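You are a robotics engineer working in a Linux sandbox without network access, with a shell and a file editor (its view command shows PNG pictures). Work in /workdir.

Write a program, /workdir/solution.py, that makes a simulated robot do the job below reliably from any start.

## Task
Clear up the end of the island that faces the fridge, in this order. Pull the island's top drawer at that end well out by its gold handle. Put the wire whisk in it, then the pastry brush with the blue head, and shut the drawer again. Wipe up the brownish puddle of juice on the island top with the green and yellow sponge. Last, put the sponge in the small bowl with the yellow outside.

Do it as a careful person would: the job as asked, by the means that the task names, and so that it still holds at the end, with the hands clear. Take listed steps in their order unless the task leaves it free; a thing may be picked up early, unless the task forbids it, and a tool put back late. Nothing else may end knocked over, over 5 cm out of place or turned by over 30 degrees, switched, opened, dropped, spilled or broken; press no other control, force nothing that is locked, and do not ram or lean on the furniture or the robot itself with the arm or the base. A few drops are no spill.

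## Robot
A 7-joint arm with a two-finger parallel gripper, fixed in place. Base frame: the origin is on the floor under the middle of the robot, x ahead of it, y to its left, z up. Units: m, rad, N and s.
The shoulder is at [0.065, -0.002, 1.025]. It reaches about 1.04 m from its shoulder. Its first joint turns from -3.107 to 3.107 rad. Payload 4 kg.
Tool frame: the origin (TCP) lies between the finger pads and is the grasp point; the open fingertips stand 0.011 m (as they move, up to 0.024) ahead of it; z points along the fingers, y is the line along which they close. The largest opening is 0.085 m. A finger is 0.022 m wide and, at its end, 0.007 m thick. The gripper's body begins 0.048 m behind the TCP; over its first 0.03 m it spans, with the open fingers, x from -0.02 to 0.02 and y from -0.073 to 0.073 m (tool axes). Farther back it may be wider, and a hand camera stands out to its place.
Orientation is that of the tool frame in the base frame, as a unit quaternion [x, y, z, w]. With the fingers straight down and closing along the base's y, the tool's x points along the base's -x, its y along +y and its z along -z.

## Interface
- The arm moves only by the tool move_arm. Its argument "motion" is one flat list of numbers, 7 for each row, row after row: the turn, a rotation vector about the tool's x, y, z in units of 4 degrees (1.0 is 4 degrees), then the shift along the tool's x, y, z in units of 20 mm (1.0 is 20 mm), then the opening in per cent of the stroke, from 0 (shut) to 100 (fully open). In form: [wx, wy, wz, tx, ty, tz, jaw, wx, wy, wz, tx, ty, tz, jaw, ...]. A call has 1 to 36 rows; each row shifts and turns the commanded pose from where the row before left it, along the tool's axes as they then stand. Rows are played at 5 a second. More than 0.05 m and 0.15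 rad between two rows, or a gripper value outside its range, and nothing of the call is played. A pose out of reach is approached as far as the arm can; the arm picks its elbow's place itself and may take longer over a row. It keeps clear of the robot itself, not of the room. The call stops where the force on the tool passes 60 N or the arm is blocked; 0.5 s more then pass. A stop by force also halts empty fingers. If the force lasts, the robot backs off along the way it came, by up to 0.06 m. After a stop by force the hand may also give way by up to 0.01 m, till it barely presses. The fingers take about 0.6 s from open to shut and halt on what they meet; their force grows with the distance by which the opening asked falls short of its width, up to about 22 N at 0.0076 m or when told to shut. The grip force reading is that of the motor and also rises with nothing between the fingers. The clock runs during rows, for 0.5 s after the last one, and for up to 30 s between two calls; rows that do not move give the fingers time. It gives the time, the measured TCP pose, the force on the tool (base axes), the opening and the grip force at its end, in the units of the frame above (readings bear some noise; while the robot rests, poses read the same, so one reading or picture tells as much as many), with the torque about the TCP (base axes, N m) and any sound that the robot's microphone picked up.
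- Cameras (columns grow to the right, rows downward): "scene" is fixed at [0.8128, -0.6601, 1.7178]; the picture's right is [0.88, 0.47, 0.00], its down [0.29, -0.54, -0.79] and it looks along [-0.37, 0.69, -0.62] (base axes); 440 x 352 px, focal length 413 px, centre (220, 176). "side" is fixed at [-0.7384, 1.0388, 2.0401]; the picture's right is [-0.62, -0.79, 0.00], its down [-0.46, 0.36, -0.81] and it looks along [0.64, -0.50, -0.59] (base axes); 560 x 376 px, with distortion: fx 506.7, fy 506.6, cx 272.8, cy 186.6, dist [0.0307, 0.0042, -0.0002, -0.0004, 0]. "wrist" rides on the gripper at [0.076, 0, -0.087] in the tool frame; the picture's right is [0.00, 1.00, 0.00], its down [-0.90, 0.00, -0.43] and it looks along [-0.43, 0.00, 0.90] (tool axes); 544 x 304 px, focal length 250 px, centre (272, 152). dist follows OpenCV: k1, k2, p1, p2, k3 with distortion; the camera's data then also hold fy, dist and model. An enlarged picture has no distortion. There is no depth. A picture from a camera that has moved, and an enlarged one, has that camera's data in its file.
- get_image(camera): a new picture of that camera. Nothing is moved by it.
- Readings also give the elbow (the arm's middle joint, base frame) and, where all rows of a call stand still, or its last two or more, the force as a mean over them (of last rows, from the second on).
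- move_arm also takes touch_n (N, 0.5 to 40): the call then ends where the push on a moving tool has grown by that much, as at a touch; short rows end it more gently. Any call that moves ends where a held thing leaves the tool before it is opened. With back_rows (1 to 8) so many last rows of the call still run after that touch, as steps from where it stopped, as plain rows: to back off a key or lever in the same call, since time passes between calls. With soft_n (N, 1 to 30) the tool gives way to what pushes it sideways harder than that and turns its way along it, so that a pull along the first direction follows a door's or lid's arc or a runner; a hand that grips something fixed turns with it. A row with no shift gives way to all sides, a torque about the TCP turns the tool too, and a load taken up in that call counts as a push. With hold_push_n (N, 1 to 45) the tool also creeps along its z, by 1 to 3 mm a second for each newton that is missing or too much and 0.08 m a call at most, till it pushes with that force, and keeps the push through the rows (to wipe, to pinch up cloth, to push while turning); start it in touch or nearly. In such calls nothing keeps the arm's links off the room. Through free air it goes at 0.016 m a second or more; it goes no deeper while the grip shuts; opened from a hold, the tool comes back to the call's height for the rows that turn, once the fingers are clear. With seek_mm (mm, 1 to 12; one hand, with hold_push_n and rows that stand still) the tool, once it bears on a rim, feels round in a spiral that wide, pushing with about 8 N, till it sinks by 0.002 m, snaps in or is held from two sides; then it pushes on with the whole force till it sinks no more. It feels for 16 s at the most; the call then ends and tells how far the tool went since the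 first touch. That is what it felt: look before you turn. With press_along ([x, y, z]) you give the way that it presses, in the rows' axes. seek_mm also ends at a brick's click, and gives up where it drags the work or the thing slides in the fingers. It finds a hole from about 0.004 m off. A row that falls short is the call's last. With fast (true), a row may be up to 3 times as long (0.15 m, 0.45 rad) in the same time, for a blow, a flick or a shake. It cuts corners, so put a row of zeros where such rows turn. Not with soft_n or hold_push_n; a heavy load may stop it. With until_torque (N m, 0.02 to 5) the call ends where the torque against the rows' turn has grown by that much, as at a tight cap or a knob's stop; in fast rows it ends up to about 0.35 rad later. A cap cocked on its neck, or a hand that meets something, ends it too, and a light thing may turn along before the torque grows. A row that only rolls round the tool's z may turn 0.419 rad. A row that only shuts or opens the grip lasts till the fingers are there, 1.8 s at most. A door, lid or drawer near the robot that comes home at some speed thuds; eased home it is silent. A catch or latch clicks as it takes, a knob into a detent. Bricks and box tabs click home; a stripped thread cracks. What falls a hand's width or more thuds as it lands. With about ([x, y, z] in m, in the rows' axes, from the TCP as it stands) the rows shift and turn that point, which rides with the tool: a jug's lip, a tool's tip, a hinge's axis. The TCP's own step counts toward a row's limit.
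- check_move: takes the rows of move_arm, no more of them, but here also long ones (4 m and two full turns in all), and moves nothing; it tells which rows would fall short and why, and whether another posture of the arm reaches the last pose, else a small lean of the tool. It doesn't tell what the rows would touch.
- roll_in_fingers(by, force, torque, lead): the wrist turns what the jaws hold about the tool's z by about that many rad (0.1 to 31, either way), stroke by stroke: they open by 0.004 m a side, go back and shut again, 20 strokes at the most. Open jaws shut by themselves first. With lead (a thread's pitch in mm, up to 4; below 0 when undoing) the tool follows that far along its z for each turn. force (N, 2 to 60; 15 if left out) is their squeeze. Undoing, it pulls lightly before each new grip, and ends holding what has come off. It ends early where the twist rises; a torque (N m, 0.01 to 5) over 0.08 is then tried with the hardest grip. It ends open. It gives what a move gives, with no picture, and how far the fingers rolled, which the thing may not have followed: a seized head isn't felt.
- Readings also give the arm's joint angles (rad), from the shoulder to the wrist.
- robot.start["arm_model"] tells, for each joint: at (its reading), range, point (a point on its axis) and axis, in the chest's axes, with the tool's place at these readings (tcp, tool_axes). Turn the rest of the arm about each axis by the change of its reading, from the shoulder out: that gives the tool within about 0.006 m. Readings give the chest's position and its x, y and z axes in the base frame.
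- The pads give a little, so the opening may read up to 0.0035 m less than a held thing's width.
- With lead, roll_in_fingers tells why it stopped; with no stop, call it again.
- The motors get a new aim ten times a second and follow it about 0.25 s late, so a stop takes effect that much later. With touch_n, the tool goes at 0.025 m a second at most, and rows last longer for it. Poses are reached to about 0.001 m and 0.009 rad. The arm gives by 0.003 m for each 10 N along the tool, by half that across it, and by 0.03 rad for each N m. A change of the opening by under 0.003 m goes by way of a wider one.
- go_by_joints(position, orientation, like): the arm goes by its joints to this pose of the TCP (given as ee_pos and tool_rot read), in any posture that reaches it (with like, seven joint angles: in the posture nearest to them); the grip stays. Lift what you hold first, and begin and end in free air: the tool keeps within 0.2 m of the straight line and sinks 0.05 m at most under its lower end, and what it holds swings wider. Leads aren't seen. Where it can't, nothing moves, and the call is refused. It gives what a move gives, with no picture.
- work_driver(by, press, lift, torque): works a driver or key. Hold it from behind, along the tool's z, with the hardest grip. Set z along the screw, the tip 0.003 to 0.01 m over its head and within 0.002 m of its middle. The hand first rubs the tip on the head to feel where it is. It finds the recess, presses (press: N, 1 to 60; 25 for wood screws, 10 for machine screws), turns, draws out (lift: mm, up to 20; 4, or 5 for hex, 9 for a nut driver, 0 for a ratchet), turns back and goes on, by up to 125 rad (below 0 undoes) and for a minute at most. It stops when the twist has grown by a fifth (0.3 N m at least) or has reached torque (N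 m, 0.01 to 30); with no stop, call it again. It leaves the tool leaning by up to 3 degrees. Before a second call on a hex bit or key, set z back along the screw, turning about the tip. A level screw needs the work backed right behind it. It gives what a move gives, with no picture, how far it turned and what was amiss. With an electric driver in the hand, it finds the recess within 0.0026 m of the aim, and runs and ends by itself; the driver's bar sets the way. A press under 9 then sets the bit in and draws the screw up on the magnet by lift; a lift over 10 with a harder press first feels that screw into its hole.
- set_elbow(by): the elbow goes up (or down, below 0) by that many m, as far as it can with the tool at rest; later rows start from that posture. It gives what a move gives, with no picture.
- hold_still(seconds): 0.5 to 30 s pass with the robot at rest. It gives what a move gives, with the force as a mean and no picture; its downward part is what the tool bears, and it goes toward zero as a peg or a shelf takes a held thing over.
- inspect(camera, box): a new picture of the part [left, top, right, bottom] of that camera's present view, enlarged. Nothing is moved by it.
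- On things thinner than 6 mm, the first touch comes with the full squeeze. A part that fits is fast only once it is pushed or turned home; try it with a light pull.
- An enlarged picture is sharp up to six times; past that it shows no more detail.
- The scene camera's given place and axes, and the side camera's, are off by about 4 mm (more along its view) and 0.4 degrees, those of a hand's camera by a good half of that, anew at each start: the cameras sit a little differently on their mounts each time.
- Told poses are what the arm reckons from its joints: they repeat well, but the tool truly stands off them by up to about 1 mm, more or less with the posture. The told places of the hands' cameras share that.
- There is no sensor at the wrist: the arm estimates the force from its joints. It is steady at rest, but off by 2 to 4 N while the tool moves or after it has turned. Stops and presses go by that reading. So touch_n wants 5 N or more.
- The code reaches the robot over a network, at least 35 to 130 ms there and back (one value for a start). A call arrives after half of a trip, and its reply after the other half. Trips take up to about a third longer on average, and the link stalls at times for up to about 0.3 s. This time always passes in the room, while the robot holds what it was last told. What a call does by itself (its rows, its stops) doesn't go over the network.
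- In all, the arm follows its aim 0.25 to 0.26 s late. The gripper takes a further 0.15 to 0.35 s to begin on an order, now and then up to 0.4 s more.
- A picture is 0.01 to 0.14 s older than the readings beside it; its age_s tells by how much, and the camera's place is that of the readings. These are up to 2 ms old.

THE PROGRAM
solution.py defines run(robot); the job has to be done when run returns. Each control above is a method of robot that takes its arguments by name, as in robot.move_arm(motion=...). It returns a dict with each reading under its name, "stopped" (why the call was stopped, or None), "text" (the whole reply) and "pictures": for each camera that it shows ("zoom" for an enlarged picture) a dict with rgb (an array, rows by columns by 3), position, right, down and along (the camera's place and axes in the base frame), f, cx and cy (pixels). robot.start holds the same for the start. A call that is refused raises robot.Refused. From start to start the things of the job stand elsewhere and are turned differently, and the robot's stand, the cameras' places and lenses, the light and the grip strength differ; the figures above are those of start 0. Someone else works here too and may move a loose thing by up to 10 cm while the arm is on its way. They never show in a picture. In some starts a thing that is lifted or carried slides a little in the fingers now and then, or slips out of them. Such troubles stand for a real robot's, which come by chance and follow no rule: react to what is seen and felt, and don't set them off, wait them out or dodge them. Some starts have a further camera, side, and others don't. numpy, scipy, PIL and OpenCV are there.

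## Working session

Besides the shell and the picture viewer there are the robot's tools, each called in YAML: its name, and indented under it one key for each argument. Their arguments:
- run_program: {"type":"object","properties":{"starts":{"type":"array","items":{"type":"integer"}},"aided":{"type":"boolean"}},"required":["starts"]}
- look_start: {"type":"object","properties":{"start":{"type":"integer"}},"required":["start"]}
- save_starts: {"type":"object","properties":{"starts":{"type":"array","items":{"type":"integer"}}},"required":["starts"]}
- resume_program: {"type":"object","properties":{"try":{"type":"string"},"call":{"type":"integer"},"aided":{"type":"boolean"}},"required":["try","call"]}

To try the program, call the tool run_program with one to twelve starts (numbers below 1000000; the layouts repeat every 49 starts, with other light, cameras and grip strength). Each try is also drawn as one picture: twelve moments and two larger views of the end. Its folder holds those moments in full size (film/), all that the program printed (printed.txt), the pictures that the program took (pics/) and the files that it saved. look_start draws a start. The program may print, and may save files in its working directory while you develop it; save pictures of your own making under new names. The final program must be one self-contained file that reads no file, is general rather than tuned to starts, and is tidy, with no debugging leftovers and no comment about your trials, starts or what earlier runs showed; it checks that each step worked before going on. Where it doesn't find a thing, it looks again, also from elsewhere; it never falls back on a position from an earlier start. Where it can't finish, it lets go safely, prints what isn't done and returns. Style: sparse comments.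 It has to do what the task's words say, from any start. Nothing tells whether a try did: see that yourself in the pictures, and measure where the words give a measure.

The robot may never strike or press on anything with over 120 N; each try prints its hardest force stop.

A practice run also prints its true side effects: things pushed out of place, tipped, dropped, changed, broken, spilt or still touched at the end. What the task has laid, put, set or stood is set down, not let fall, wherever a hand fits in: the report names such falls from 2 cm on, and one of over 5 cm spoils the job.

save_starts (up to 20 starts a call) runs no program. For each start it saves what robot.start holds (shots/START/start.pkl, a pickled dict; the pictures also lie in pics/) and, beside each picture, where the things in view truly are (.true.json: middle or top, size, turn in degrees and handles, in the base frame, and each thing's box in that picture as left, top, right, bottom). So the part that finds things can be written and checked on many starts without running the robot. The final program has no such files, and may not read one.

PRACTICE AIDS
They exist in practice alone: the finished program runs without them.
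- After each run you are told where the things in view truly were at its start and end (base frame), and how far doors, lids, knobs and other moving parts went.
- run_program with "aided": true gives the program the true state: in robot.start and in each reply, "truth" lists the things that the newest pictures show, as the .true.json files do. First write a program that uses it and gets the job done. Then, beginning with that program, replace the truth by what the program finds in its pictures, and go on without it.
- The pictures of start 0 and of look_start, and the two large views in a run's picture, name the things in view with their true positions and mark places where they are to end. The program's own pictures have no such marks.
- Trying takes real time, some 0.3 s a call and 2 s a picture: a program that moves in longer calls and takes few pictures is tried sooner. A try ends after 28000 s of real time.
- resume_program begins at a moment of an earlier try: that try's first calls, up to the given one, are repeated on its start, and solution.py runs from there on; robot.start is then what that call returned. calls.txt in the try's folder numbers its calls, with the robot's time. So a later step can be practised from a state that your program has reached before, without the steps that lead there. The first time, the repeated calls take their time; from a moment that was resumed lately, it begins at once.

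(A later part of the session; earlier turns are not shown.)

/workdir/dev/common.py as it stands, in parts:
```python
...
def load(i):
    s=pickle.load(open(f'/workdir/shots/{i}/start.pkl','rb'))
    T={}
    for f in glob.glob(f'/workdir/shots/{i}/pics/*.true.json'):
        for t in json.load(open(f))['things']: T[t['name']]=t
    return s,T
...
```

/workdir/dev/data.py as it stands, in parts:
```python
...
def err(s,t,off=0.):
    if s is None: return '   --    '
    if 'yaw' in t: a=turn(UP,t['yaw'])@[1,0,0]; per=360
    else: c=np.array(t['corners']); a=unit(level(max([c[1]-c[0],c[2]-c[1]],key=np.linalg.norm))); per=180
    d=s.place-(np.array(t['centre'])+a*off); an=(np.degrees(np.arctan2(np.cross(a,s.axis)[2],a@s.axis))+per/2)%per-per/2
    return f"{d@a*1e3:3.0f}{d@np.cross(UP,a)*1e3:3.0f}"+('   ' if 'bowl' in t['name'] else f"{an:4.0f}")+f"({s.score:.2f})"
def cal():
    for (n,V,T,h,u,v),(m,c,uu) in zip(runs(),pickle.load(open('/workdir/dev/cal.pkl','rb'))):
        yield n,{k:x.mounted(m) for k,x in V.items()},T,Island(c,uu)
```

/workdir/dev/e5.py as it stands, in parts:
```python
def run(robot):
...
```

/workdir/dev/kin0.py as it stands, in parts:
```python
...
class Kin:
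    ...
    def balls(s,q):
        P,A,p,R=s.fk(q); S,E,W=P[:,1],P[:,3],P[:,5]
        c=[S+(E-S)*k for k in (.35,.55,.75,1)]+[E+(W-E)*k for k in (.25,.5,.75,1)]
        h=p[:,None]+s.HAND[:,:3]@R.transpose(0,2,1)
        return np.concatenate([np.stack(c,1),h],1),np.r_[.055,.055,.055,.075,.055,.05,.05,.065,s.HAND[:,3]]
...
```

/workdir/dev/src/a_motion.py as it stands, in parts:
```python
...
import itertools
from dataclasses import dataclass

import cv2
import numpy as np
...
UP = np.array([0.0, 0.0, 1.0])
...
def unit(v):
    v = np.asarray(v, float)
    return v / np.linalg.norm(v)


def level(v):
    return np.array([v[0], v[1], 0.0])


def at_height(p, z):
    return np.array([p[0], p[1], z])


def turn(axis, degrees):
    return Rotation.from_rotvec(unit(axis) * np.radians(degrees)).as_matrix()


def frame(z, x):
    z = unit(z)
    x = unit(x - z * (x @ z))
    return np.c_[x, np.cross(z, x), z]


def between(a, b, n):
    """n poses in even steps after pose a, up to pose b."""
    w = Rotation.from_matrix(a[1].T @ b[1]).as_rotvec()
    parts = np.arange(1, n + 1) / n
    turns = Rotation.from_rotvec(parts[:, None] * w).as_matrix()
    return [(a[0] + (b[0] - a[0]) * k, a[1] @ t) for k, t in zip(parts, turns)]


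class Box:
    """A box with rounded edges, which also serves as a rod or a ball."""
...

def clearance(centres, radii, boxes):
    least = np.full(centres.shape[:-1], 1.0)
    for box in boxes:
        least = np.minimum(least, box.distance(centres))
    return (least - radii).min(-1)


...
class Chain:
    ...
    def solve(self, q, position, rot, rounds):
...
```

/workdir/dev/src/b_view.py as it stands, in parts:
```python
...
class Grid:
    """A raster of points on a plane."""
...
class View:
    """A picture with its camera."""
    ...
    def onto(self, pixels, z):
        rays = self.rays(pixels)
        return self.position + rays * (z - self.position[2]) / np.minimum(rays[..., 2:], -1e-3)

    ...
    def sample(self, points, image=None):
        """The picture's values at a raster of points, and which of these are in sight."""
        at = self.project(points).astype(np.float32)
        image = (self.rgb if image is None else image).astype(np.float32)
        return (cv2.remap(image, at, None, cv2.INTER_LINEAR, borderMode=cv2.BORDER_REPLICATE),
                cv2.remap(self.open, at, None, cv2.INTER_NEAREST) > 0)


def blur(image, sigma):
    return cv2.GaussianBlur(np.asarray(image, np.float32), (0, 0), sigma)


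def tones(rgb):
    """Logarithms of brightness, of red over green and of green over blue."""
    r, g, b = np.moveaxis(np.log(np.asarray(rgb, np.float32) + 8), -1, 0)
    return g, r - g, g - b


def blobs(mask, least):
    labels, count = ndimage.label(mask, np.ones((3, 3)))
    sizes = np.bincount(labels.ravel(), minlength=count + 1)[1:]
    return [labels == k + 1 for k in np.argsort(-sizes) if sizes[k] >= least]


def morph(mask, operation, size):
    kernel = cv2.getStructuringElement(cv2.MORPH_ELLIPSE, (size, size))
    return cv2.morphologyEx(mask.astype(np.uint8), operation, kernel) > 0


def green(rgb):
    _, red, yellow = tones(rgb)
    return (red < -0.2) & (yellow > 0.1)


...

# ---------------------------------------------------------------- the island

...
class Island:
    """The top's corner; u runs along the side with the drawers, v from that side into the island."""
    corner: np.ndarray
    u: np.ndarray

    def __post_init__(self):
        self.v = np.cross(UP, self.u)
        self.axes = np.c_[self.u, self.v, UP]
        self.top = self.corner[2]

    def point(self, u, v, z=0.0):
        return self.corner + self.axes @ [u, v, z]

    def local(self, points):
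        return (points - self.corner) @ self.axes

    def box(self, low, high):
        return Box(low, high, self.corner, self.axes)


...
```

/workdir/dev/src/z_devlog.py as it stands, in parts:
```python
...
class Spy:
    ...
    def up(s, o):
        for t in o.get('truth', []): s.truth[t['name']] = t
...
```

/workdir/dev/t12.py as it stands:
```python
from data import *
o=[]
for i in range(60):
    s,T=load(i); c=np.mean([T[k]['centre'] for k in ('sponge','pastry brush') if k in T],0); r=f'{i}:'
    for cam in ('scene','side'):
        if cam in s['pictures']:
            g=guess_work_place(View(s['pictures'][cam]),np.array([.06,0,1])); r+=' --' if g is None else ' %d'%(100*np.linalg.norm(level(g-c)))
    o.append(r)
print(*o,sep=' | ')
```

View /workdir/dev/v.png

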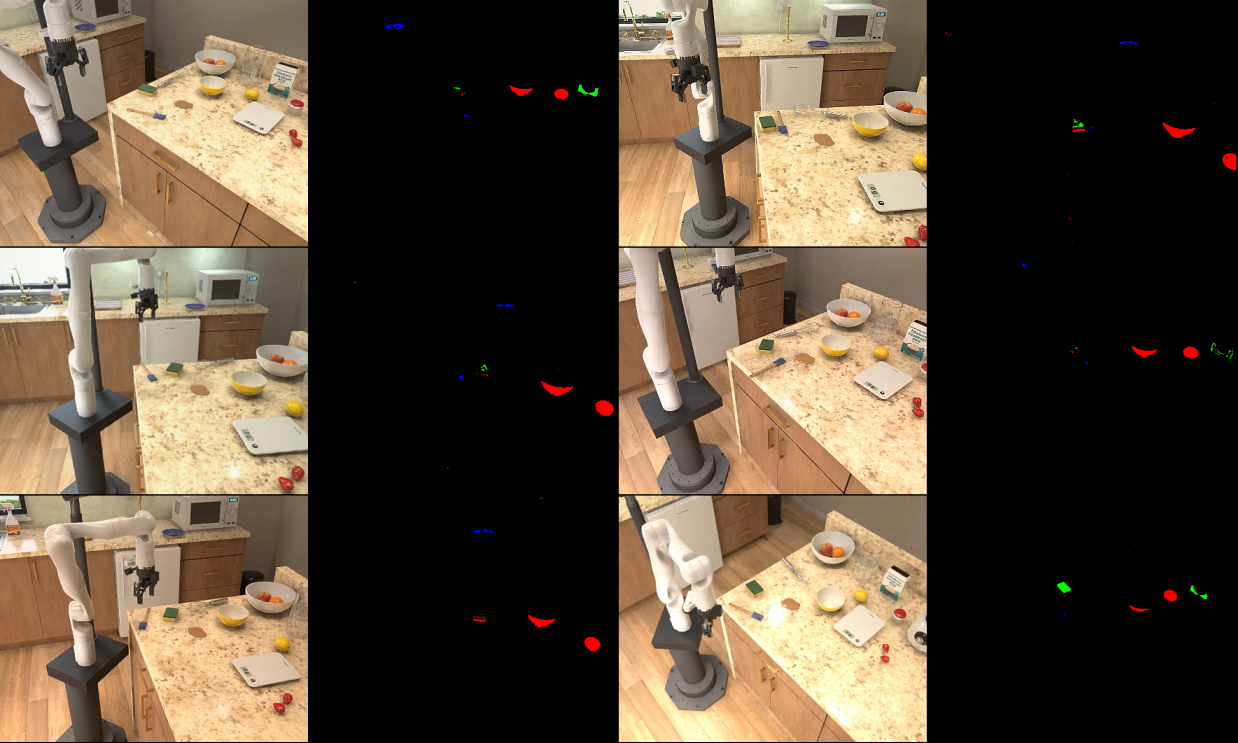

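```bash
cd /workdir/dev && cat > t14.py <<'EOF'
from data import *
def at(v,p,r=.01):
    g=Grid(p,r,.002); rgb,s=v.sample(g.points); return np.array([np.median(t) for t in tones(rgb)]) if s.all() else np.full(3,np.nan)
def pts(T):
    b=T['pastry brush']; a=turn(UP,b['yaw'])@[1,0,0]
    return [at_height(T['sponge']['centre'],.942),np.array(b['centre'])+a*.055,np.array(b['centre'])+a*.083]
R=[]
for i in range(60):
    s,T=load(i)
    for c in ('scene','side'):
        v=View(s['pictures'][c]); m=np.array([np.median(t) for t in tones(v.rgb)])
        if 'sponge' in T and 'pastry brush' in T: R.append(np.r_[m,np.concatenate([at(v,p,.006)-m for p in pts(T)])])
print(np.nanpercentile(np.array(R)[::2],[0,5,50,95,100],axis=0));print(np.nanpercentile(np.array(R)[1::2],[0,5,50,95,100],axis=0))
R=[]
for n,V,T,I in cal():
    for k,v in V.items():
        if k[0]!='h': m=np.array(Map(v,I,0,.004).stone); R.append(np.r_[m,np.concatenate([at(v,p,.006)-m for p in pts(T)])])
print(np.nanpercentile(np.array(R),[0,5,50,95,100],axis=0))
EOF
python3 t14.py
```

```text
[[ 4.92   0.04   0.146 -0.643 -0.62   0.005 -0.775 -0.261 -0.555 -1.224 -0.231 -0.502]
 [ 5.01   0.056  0.154 -0.548 -0.557  0.014 -0.591 -0.256 -0.537 -0.717 -0.226 -0.492]
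 [ 5.13   0.108  0.221 -0.429 -0.429  0.076 -0.409 -0.198 -0.479 -0.5   -0.194 -0.466]
 [ 5.236  0.155  0.267 -0.156 -0.322  0.157 -0.072  0.053 -0.046 -0.324 -0.08  -0.342]
 [ 5.268  0.206  0.3   -0.095 -0.296  0.175  0.233  0.119  0.077 -0.113 -0.024 -0.265]]
[[ 4.82   0.007  0.12  -0.653 -0.583 -0.007 -0.835 -0.266 -0.56  -0.997 -0.259 -0.513]
 [ 4.904  0.059  0.157 -0.571 -0.565  0.007 -0.542 -0.259 -0.531 -0.72  -0.233 -0.507]
 [ 5.078  0.108  0.216 -0.369 -0.44   0.077 -0.362 -0.216 -0.497 -0.461 -0.201 -0.467]
 [ 5.268  0.161  0.278 -0.189 -0.325  0.148 -0.071 -0.016 -0.218 -0.253 -0.144 -0.404]
 [ 5.513  0.188  0.299 -0.079 -0.308  0.169  0.088  0.082 -0.033 -0.181 -0.093 -0.272]]
[[ 5.145  0.001  0.132 -0.886 -0.618  0.11  -0.867 -0.288 -0.57  -1.071 -0.23  -0.505]
 [ 5.204  0.029  0.167 -0.851 -0.61   0.159 -0.749 -0.271 -0.552 -0.939 -0.225 -0.502]
 [ 5.336  0.098  0.221 -0.746 -0.581  0.18  -0.593 -0.244 -0.526 -0.746 -0.195 -0.465]
 [ 5.509  0.153  0.24  -0.663 -0.522  0.209 -0.502 -0.174 -0.488 -0.59  -0.12  -0.416]
 [ 5.568  0.156  0.243 -0.659 -0.451  0.254 -0.475 -0.158 -0.444 -0.542 -0.097 -0.36 ]]
```

```bash
cd /workdir/dev && python3 - <<'EOF'
s=open('src/a_motion.py').read()
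s=s.replace('''def between(a, b, n):''','''def lying(axis):
    """Axes of a thing that lies level with its x along this axis."""
    return frame(UP, axis)


def between(a, b, n):''')
s=s.replace('''def clearance(centres, radii, boxes):''','''class Balls:
    """Balls (x, y, z, radius) that are set at a pose."""

    def __init__(self, balls, origin, axes):
        self.centres, self.radii = origin + balls[:, :3] @ axes.T, balls[:, 3]

    def distance(self, points):
        return (np.linalg.norm(points[..., None, :] - self.centres, axis=-1) - self.radii).min(-1)

    def reach(self, direction):
        return (self.centres @ direction + self.radii).max()

    def room(self, shapes):
        return clearance(self.centres, self.radii, shapes)


def clearance(centres, radii, boxes):''')
s=s.replace("from dataclasses import dataclass\n","from dataclasses import dataclass\nfrom typing import Callable\n")
open('src/a_motion.py','w').write(s)

s=open('src/b_view.py').read()
a=s.index('def green(rgb)'); b=s.index('# ---------------------------------------------------------------- the island')
s=s[:a]+'''class Colours:
    """A picture's tones, measured against those of its ground."""

    def __init__(self, rgb, ground=True):
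        own = tones(rgb)
        ground = ground & (own[1] > -0.2)
        self.ground = [np.median(tone[ground]) if ground.any() else 0 for tone in own]
        self.light, self.red, self.yellow = (tone - usual for tone, usual in zip(own, self.ground))
        self.green = (self.red < -0.24) & (self.yellow > -0.12)
        self.blue = (blur(self.yellow, 0.8) < -0.3) & (self.red < -0.04) & (self.light > -1.5)
        self.bright_yellow = (self.yellow > 0.45) & (np.abs(self.red - 0.04) < 0.2) & (self.light > -1.1)


'''+s[b:]
s=s.replace('''    corner: np.ndarray
    u: np.ndarray

''','''    corner: np.ndarray
    u: np.ndarray
    size: tuple = (3.0, 1.0)

''')
s=s.replace('''    def box(self, low, high):
        return Box(low, high, self.corner, self.axes)
''','''    def holds(self, points, margin=0.0):
        at = self.local(points)[..., :2]
        return ((at > margin) & (at < np.subtract(self.size, margin))).all(-1)

    def box(self, low, high):
        return Box(low, high, self.corner, self.axes)
''')
open('src/b_view.py','w').write(s)
EOF
cat > src/c_find.py <<'EOF'


# ---------------------------------------------------------------- finding the things

USUAL_TOP = 0.9
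SPONGE_SIZE = np.array([0.09, 0.06, 0.032])
BOWL_RADIUS, BOWL_HEIGHT = 0.075, 0.068


@dataclass
class Sighting:
    """Where a thing lies on a surface; a utensil's axis points from its handle to its head."""
    place: np.ndarray
    axis: np.ndarray
    score: float = 1.0


class Map(Colours):
    """A view laid flat on a level plane above a surface."""

    def __init__(self, view, surface, height, step, centre=None, half=0.42):
        centre = surface.point(0.36, 0.34) if centre is None else centre
        self.surface = surface
        self.grid = Grid(at_height(centre, surface.top + height), half, step, surface.u)
        self.rgb, self.seen = view.sample(self.grid.points)
        self.on_top = self.seen & surface.holds(self.grid.points)
        super().__init__(self.rgb, self.on_top)

    def greyness(self):
        loss = (-self.yellow - 0.02) / np.clip(0.55 * self.ground[2], 0.05, 0.2)
        return np.clip(loss, 0, 1) * (self.seen & ~morph(self.blue | self.green, cv2.MORPH_DILATE, 5))

    def woodenness(self):
        return np.clip((self.red - 0.02) / 0.07, 0, 1)

    def sponginess(self):
        return self.green | ((self.yellow > 0.22) & (self.red < 0.04) & ~self.bright_yellow)

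    def juice(self):
        return (blur(self.red, 0.7) > 0.1) & (blur(self.yellow, 0.7) > 0.09) & self.on_top & ~self.bright_yellow

    def strip(self, image, pose, xs, ys):
        """The image along a strip at pose (column, row, angle); xs and ys in metres."""
        x, y = np.meshgrid(np.divide(xs, self.grid.step), np.divide(ys, self.grid.step))
        c, s = np.cos(pose[2]), np.sin(pose[2])
        return ndimage.map_coordinates(image, [pose[1] + s * x + c * y, pose[0] + c * x - s * y], order=1)

    def sighting(self, pose, score):
        axis = np.cos(pose[2]) * self.grid.across + np.sin(pose[2]) * self.grid.along
        return Sighting(at_height(self.grid.place(*pose[:2]), self.surface.top), axis, score)


def guess_work_place(view, shoulder):
    """Where the colours of sponge, brush and bowl gather within reach, at a worktop's usual height."""
    colours, spots = Colours(blur(view.rgb, 0.7)), []
    for name, least, most in (("green", 0.0015, 0.012), ("blue", 0.0002, 0.004), ("bright_yellow", 0.0003, 0.015)):
        for blob in blobs(morph(getattr(colours, name), cv2.MORPH_CLOSE, 3), 6)[:40]:
            pixel = np.array(ndimage.center_of_mass(blob)[::-1])
            place, right, below = view.onto(pixel + [[0, 0], [1, 0], [0, 1]], USUAL_TOP + 0.02)
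            area = blob.sum() * np.linalg.norm(np.cross(right - place, below - place))
            if least < area < most and 0.24 < np.linalg.norm(level(place - shoulder)) < 1.1:
                spots.append((name, place))
    groups = []
    for name, place in sorted(spots, key=lambda spot: np.linalg.norm(spot[1] - shoulder)):
        nearest_last = sorted(spots, key=lambda spot: -np.linalg.norm(spot[1] - place))
        if name == "green":
            groups.append({n: p for n, p in nearest_last if np.linalg.norm(p - place) < 0.55})
    group = max(groups, key=len, default={})
    if len(group) < 2:
        return None
    return at_height((group["green"] + group.get("blue", group["green"])) / 2, USUAL_TOP)


def climb(score, pose):
    simplex = np.array(pose, float) + np.r_[np.zeros((1, 3)), np.diag([1.5, 1.5, 0.05])]
    result = optimize.minimize(lambda x: -score(x), pose, method="Nelder-Mead",
                               options={"initial_simplex": simplex, "xatol": 0.002, "maxfev": 200})
    return result.x, -result.fun


def find_whisk(view, surface):
    """Its steel handle is a grey rod; the wires tell its way round. The place is the handle's middle."""
    flat = Map(view, surface, 0.014, 0.0015)
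    grey, light = blur(flat.greyness(), 0.6), flat.light * flat.seen
    coarse = blur(grey, 1)[::2, ::2]
    x, y = np.meshgrid(*[np.arange(-22, 23) * 0.003] * 2)
    angles, rods = np.radians(np.arange(0, 180, 6)), []
    for angle in angles:
        along, across = x * np.cos(angle) + y * np.sin(angle), y * np.cos(angle) - x * np.sin(angle)
        bands = [((np.abs(along) < 0.055) & (np.abs(across - side) < 0.007)).astype(np.float32)
                 for side in (0, 0.02, -0.02)]
        middle, left, right = (cv2.filter2D(coarse, -1, band / band.sum()) for band in bands)
        rods.append(middle - np.maximum(left, right))
    fit = np.max(rods, 0) * flat.on_top[::2, ::2]
    length = np.linspace(-0.054, 0.054, 37)

    def rod(pose):
        return (flat.strip(grey, pose, length, np.linspace(-0.008, 0.008, 7)).mean()
                - flat.strip(grey, pose, length, [-0.015, -0.012, 0.012, 0.015]).mean()
                - 0.15 * flat.strip(grey, pose, [-0.07, -0.064, 0.064, 0.07], [-0.006, 0.006]).mean())

    def wires(pose):
        patch = flat.strip(light, pose, np.arange(0.075, 0.19, 0.0015), np.arange(-0.021, 0.0211, 0.0015))
        across = np.abs(np.diff(ndimage.uniform_filter1d(patch, 5, 1), 2, 0))
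        along = np.abs(np.diff(ndimage.uniform_filter1d(patch, 5, 0), 2, 1))
        return (across.mean() - along.mean()) / (across.mean() + along.mean() + 0.02)

    found = []
    for _ in range(4):
        row, column = np.unravel_index(fit.argmax(), fit.shape)
        if fit[row, column] < 0.25:
            break
        pose, score = climb(rod, [2 * column, 2 * row, angles[np.argmax([r[row, column] for r in rods])]])
        pose = max(pose, pose + [0, 0, np.pi], key=wires)
        in_sight = flat.strip(flat.seen.astype(float), pose, np.linspace(-0.065, 0.14, 20), [-0.015, 0.015]).mean()
        if score > 0.25 and wires(pose) > 0.08 and in_sight > 0.9:
            found.append(flat.sighting(pose, score + wires(pose)))
        cv2.circle(fit, (int(column), int(row)), 14, 0, -1)
    return max(found, key=lambda s: s.score, default=None)


def find_brush(view, surface):
    """The blue head with the wooden handle that leads away from it. The place is the brush's middle."""
    flat = Map(view, surface, 0.008, 0.0015)
    length, found = np.linspace(-0.095, 0.035, 40), []
    for head in blobs(morph(flat.blue & flat.seen, cv2.MORPH_CLOSE, 5), 350)[:4]:
        shape = blur(np.where(head, 1, np.where(flat.on_top, flat.woodenness(), 0.3)), 0.8)
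        blueness = blur(head, 1.5)

        def handle(pose):
            return (flat.strip(shape, pose, length, np.linspace(-0.008, 0.008, 5)).mean()
                    - flat.strip(shape, pose, length, [-0.016, -0.013, 0.013, 0.016]).mean())

        def whole(pose):
            return handle(pose) + flat.strip(blueness, pose, np.linspace(0.047, 0.103, 15), [-0.017, 0, 0.017]).mean()

        row, column = ndimage.center_of_mass(head)
        back = 0.075 / flat.grid.step
        pose, score = climb(whole, max(([column - back * np.cos(a), row - back * np.sin(a), a]
                                        for a in np.radians(np.arange(0, 360, 3))), key=whole))
        if head.sum() < 1600 and handle(pose) > 0.25 and surface.holds(flat.grid.place(*pose[:2]), -0.01):
            found.append(flat.sighting(pose, score))
    return max(found, key=lambda s: s.score, default=None)


def find_sponge(view, surface):
    """Its green face, or else its outline where it lies with the yellow face up."""
    flat = Map(view, surface, SPONGE_SIZE[2], 0.0015)
    near_top = flat.seen & surface.holds(flat.grid.points, -0.04)
    for worth, mask in ((1.0, flat.green), (0.5, flat.sponginess())):
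        for blob in blobs(morph(morph(mask & near_top, cv2.MORPH_CLOSE, 5), cv2.MORPH_OPEN, 5), 1200):
            (column, row), size, degrees = cv2.minAreaRect(cv2.findNonZero(blob.astype(np.uint8)))
            off = np.abs(np.sort(size)[::-1] * flat.grid.step - SPONGE_SIZE[:2]).max()
            if off < 0.014 / worth and blob.sum() > 0.8 * size[0] * size[1]:
                return flat.sighting([column, row, np.radians(degrees + 90 * (size[0] < size[1]))], worth - 10 * off)
    return None


def yellow_outside(views, place):
    """The share of yellow round a bowl's rim at this place, in the view that shows most of it."""
    grid = Grid(place + UP * BOWL_HEIGHT, 0.2, 0.002)
    ring = np.abs(np.hypot(grid.x, grid.y) - BOWL_RADIUS) < 0.016
    samples = (view.sample(grid.points) for view in views)
    return max((Colours(rgb, seen).bright_yellow & seen)[ring].mean() for rgb, seen in samples)


def find_bowl(view, surface, others=()):
    """A white disc of the small bowl's size, perhaps with the sponge in it, whose outside is yellow."""
    flat = Map(view, surface, BOWL_HEIGHT, 0.002)
    grey = np.maximum(flat.greyness(), 0.7 * morph(flat.green & flat.seen, cv2.MORPH_DILATE, 5)).astype(np.float32)
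    radius = np.hypot(*np.meshgrid(*[np.arange(-46, 47) * 0.002] * 2))
    shares = []
    for zone in (radius < BOWL_RADIUS - 0.002, (radius > BOWL_RADIUS) & (radius < BOWL_RADIUS + 0.016)):
        kernel = (zone / zone.sum()).astype(np.float32)
        in_sight = cv2.filter2D(flat.seen.astype(np.float32), -1, kernel)
        shares.append(cv2.filter2D(grey, -1, kernel) / np.maximum(in_sight, 0.8))
    fit = (shares[0] - shares[1]) * flat.on_top
    for _ in range(3):
        row, column = np.unravel_index(fit.argmax(), fit.shape)
        bowl = flat.sighting([column, row, 0], fit[row, column])
        if bowl.score > 0.45 and yellow_outside([view, *others], bowl.place) > 0.008:
            return bowl
        cv2.circle(fit, (int(column), int(row)), 40, 0, -1)
    return None


def find_puddle(view, surface):
    """Points of the largest broad patch of brown, if all of it is in sight."""
    flat = Map(view, surface, 0.001, 0.002)
    for blob in blobs(morph(flat.juice() & surface.holds(flat.grid.points, 0.012), cv2.MORPH_OPEN, 5), 300):
        whole = flat.seen[morph(blob, cv2.MORPH_DILATE, 5)].all()
        if whole and ndimage.distance_transform_edt(blob).max() > 8 and np.median(flat.red[blob]) < 0.35:
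            return flat.grid.points[blob]
    return None


def bare_spots(view, surface):
    """Places near the front edge where nothing lies, the barest first."""
    flat = Map(view, surface, 0.0, 0.002)
    odd = morph((np.abs(blur(flat.red, 1)) > 0.07) | (np.abs(blur(flat.yellow, 1)) > 0.1), cv2.MORPH_OPEN, 7)
    room = ndimage.distance_transform_edt(flat.on_top & ~odd) * (surface.local(flat.grid.points)[..., 1] < 0.2)
    spots = []
    while room.max() * flat.grid.step > 0.035 and len(spots) < 8:
        row, column = np.unravel_index(room.argmax(), room.shape)
        spots.append(flat.grid.place(column, row))
        cv2.circle(room, (int(column), int(row)), 25, 0, -1)
    return spots


def find_bar(view, island, out):
    """The topmost level gold bar nearest to the island's end, as seen against an upright plane so far out."""
    grid = Grid(island.point(0.45, -out, -0.17), (0.42, 0.125), 0.001, island.u, -UP)
    rgb, seen = view.sample(grid.points)
    gold = morph((blur(Colours(rgb, seen).yellow, 0.8) > 0.11) & seen, cv2.MORPH_CLOSE, 5)
    bars = []
    for blob in blobs(cv2.morphologyEx(gold.astype(np.uint8), cv2.MORPH_OPEN, np.ones((1, 61), np.uint8)), 500):
        rows, columns = np.nonzero(blob)
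        whole = seen[morph(blob, cv2.MORPH_DILATE, 5)].all()
        if whole and 100 < np.ptp(columns) < 220 and np.ptp(rows) < 40:
            bars.append(grid.place(columns.mean(), rows.mean()))
    return min(bars, key=lambda p: island.local(p) @ [1, 0, -1], default=None)


def cross_rays(origins, points):
    """Where lines of sight meet, and how far the worst of them passes by."""
    across = [np.eye(3) - np.outer(unit(p - o), unit(p - o)) for o, p in zip(origins, points)]
    meet = np.linalg.solve(sum(across), sum(a @ o for a, o in zip(across, origins)))
    return meet, max(np.linalg.norm(a @ (meet - o)) for a, o in zip(across, origins))
EOF
cat > t7.py <<'EOF'
from data import *
for n,V,T,I in cal():
    t=time.time(); s0=load(int(n))[0]; fixed=[View(s0['pictures']['scene'])]+[V[k] for k in ('s1','s2','s3')]; h=np.array(T['left top drawer']['handles'][0])
    b=[find_bar(V[k],I,0) for k in ('h0','h1')]; hh,e=cross_rays([V[k].position for k in ('h0','h1')],b)
    print(n,'bar',np.round((hh-h)@I.axes*1e3,1),
      'W',*[err(find_whisk(V[k],I),T['whisk'],-.075) for k in ('s1','whisk')],'B',*[err(find_brush(V[k],I),T['pastry brush']) for k in ('s2','pastry brush')],
      'S',err(find_sponge(V['sponge'],I),T['sponge']),'O',*[err(find_bowl(V[k],I,fixed),T['cereal bowl']) for k in ('s1','cereal bowl')],[None if (p:=find_puddle(V[k],I)) is None else len(p) for k in ('s1','s2')],len(bare_spots(V['s2'],I)),round(time.time()-t))
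EOF
python3 t7.py; python3 t12.py
```

```text
34 bar [-0.4 -0.8  0.3] W   0 -1   3(1.15)   0 -2   2(1.12) B  -3 -2  -1(1.36)  -2 -1  -1(1.43) S  -0 -0   0(0.98) O   6-10   (0.48)  -0 -2   (0.79) [887, None] 8 10
42 bar [-0.7 -1.3 -0.1] W  58  2   4(0.80)  -4 -1   0(1.11) B  -3  1   1(1.44)  -3  0   1(1.44) S   1 -0  -0(0.97) O   2 -1   (0.88)  -0  1   (0.85) [1043, 1340] 8 9
5 bar [-0.5 -0.6  0.1] W  -2  3   6(1.00)  -2 -0   2(1.17) B  -3  1   1(1.45)  -3  0   1(1.43) S   0 -0  -1(0.98) O   3 -2   (0.81)   3 -2   (0.80) [974, None] 8 9
0 bar [ 3.1 -1.4 -0.9] W  11 -2  -1(1.02)   3 -3   1(1.18) B  -2  1   2(1.25)   0 -5  -2(1.31) S   1 -3  -0(0.98) O  -4  0   (0.77)  -2 -0   (0.77) [None, 1187] 7 9
11 bar [-1.2 -1.3 -0.9] W    --      -4 -1   1(1.27) B  -3  2   2(1.37)  -3 -1  -1(1.27) S  -0 -1  -0(0.97) O  -0  1   (0.80)   1 -1   (0.77) [1367, None] 8 8
16 bar [-0.2 -1.  -0.6] W  -4 -4  -1(0.99)  -1 -3  -0(1.16) B    --      -2 -0  -1(1.49) S   0 -1   0(0.97) O   0  1   (0.85)  -1 -2   (0.83) [1249, None] 8 9
2 bar [ 1.6  0.1 -0.5] W  -1 -2   2(1.01)  -2 -3   3(1.16) B  -1  1   3(1.05)  -1 -1   3(1.27) S   0  1   0(0.97) O  -3 -1   (0.83) -203 46   (0.82) [931, 1234] 8 9
22 bar [ 0.3 -0.5  0.4] W  17  0   2(0.93)  -0 -2   1(1.10) B  -2  1  -1(1.47)  -2  2   1(1.45) S   2 -0   0(0.98) O  -0  0   (0.92)  -0  0   (0.84) [None, 1367] 8 9
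31 bar [-1.7 -2.3  0.8] W  70 -6 174(0.58)   2 -5   4(1.06) B  -3 -0  -1(1.45)  -4  1   1(1.42) S   1 -0  -1(0.97) O    --       0 -1   (0.81) [1174, None] 8 9
38 bar [2.8 0.2 0.6] W   0  1   1(1.03)  -3  0   0(1.29) B  -2 -1  -0(1.50)  -2 -0  -0(1.47) S  -0 -0  -0(0.97) O    --       1 -0   (0.84) [1396, 1465] 8 9
41 bar [-3.2 -0.5  1.5] W  -3 -1   2(1.07)  -3 -1   1(1.27) B  -1 -1   2(1.34)  -1  1   3(1.25) S   2  1  -0(0.98) O  -2 -0   (0.76)  -1  2   (0.85) [None, 1261] 8 8
45 bar [-0.6 -0.7  0.3] W   5 -3  -1(1.26)  25 -1   0(1.15) B  -3 -2  -1(1.42)  -2 -1  -0(1.44) S   0  0   0(0.97) O    --      -1  0   (0.92) [1435, 1463] 8 9
7 bar [-0.7 -0.2 -1.4] W  -2 -0   1(1.01)  -4  0   1(1.15) B  -1  1   1(1.37)   0 -0   1(1.34) S   0 -1  -0(0.98) O   1  2   (0.79)   1 -0   (0.77) [1125, None] 8 9
0: 2 3 | 1: 4 3 | 2: 3 3 | 3: 2 4 | 4: 3 2 | 5: 4 3 | 6: 2 3 | 7: 3 3 | 8: 1 2 | 9: 2 3 | 10: 5 3 | 11: 5 4 | 12: 3 3 | 13: 3 3 | 14: 3 4 | 15: 2 3 | 16: 4 4 | 17: 3 3 | 18: 4 3 | 19: 3 3 | 20: 5 4 | 21: 5 4 | 22: 4 3 | 23: 5 3 | 24: 3 5 | 25: 4 4 | 26: 3 3 | 27: 4 3 | 28: 3 2 | 29: 3 3 | 30: 4 3 | 31: 0 3 | 32: 4 4 | 33: 5 3 | 34: 4 3 | 35: 3 3 | 36: 3 2 | 37: 3 4 | 38: 3 3 | 39: 2 2 | 40: 2 3 | 41: 3 4 | 42: 3 2 | 43: 4 2 | 44: 3 4 | 45: 4 4 | 46: 3 3 | 47: 4 4 | 48: 3 4 | 49: 2 3 | 50: 5 4 | 51: 4 3 | 52: 2 3 | 53: 4 3 | 54: 3 2 | 55: 2 3 | 56: 3 3 | 57: 2 5 | 58: 3 2 | 59: 3 5
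```

```bash
cd /workdir/dev && python3 - <<'EOF'
s=open('src/c_find.py').read()
s=s.replace('''    fit = (shares[0] - shares[1]) * flat.on_top
    for _ in range(3):
        row, column = np.unravel_index(fit.argmax(), fit.shape)
        bowl = flat.sighting([column, row, 0], fit[row, column])
        if bowl.score > 0.45 and yellow_outside([view, *others], bowl.place) > 0.008:
            return bowl
''','''    fit = (shares[0] - shares[1]) * flat.on_top
    for _ in range(4):
        row, column = np.unravel_index(fit.argmax(), fit.shape)
        bowl = flat.sighting([column, row, 0], fit[row, column])
        inside, outside = np.concatenate([
            flat.strip(np.where(flat.seen, grey, np.nan), [column, row, angle], BOWL_RADIUS + np.array([-0.007, 0.007]), 0)
            for angle in np.radians(np.arange(0, 360, 10))]).T
        if (inside - outside > 0.35).mean() > 0.75 and yellow_outside([view, *others], bowl.place) > 0.008:
            return bowl
''')
open('src/c_find.py','w').write(s)
EOF
cat > t9.py <<'EOF'
from data import *
for n,V,T,I in cal():
    s0=load(int(n))[0]; fixed=[View(s0['pictures']['scene'])]+[V[k] for k in ('s1','s2','s3')]
    print(n,*[err(find_bowl(V[k],I,fixed),T['cereal bowl']) for k in ('s1','s2','whisk','cereal bowl')])
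import cProfile; cProfile.run("find_whisk(V['s1'],I);find_brush(V['s2'],I);find_sponge(V['s2'],I)",'p.out')
import pstats; pstats.Stats('p.out').sort_stats('tottime').print_stats(8)
EOF
python3 t9.py | grep -v '^$'
```

```text
34    --        --        --      -0 -2   (0.79)
42   2 -1   (0.88)    --        --      -0  1   (0.85)
5    --        --        --       3 -2   (0.80)
0  -4  0   (0.77)    --        --      -2 -0   (0.77)
11  -0  1   (0.80)    --        --       1 -1   (0.77)
16   0  1   (0.85)    --        --      -1 -2   (0.83)
2  -3 -1   (0.83)    --        --      -1 -1   (0.78)
22  -0  0   (0.92)    --        --      -0  0   (0.84)
31    --        --        --       0 -1   (0.81)
38    --        --        --       1 -0   (0.84)
41  -2 -0   (0.76)    --        --      -1  2   (0.85)
45    --        --        --      -1  0   (0.92)
7    --        --        --       1 -0   (0.77)
Wed Dec 23 04:32:20 2026    p.out
         209702 function calls in 3.587 seconds
   Ordered by: internal time
   List reduced from 211 to 8 due to restriction <8>
   ncalls  tottime  percall  cumtime  percall filename:lineno(function)
       90    2.613    0.029    2.613    0.029 {filter2D}
        3    0.224    0.075    0.250    0.083 <string>:359(project)
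        3    0.174    0.058    0.179    0.060 <string>:335(__init__)
     3328    0.078    0.000    0.078    0.000 {method 'reduce' of 'numpy.ufunc' objects}
     2390    0.048    0.000    0.240    0.000 <string>:595(strip)
        5    0.030    0.006    0.085    0.017 <string>:536(holds)
        5    0.030    0.006    0.030    0.006 <string>:533(local)
```

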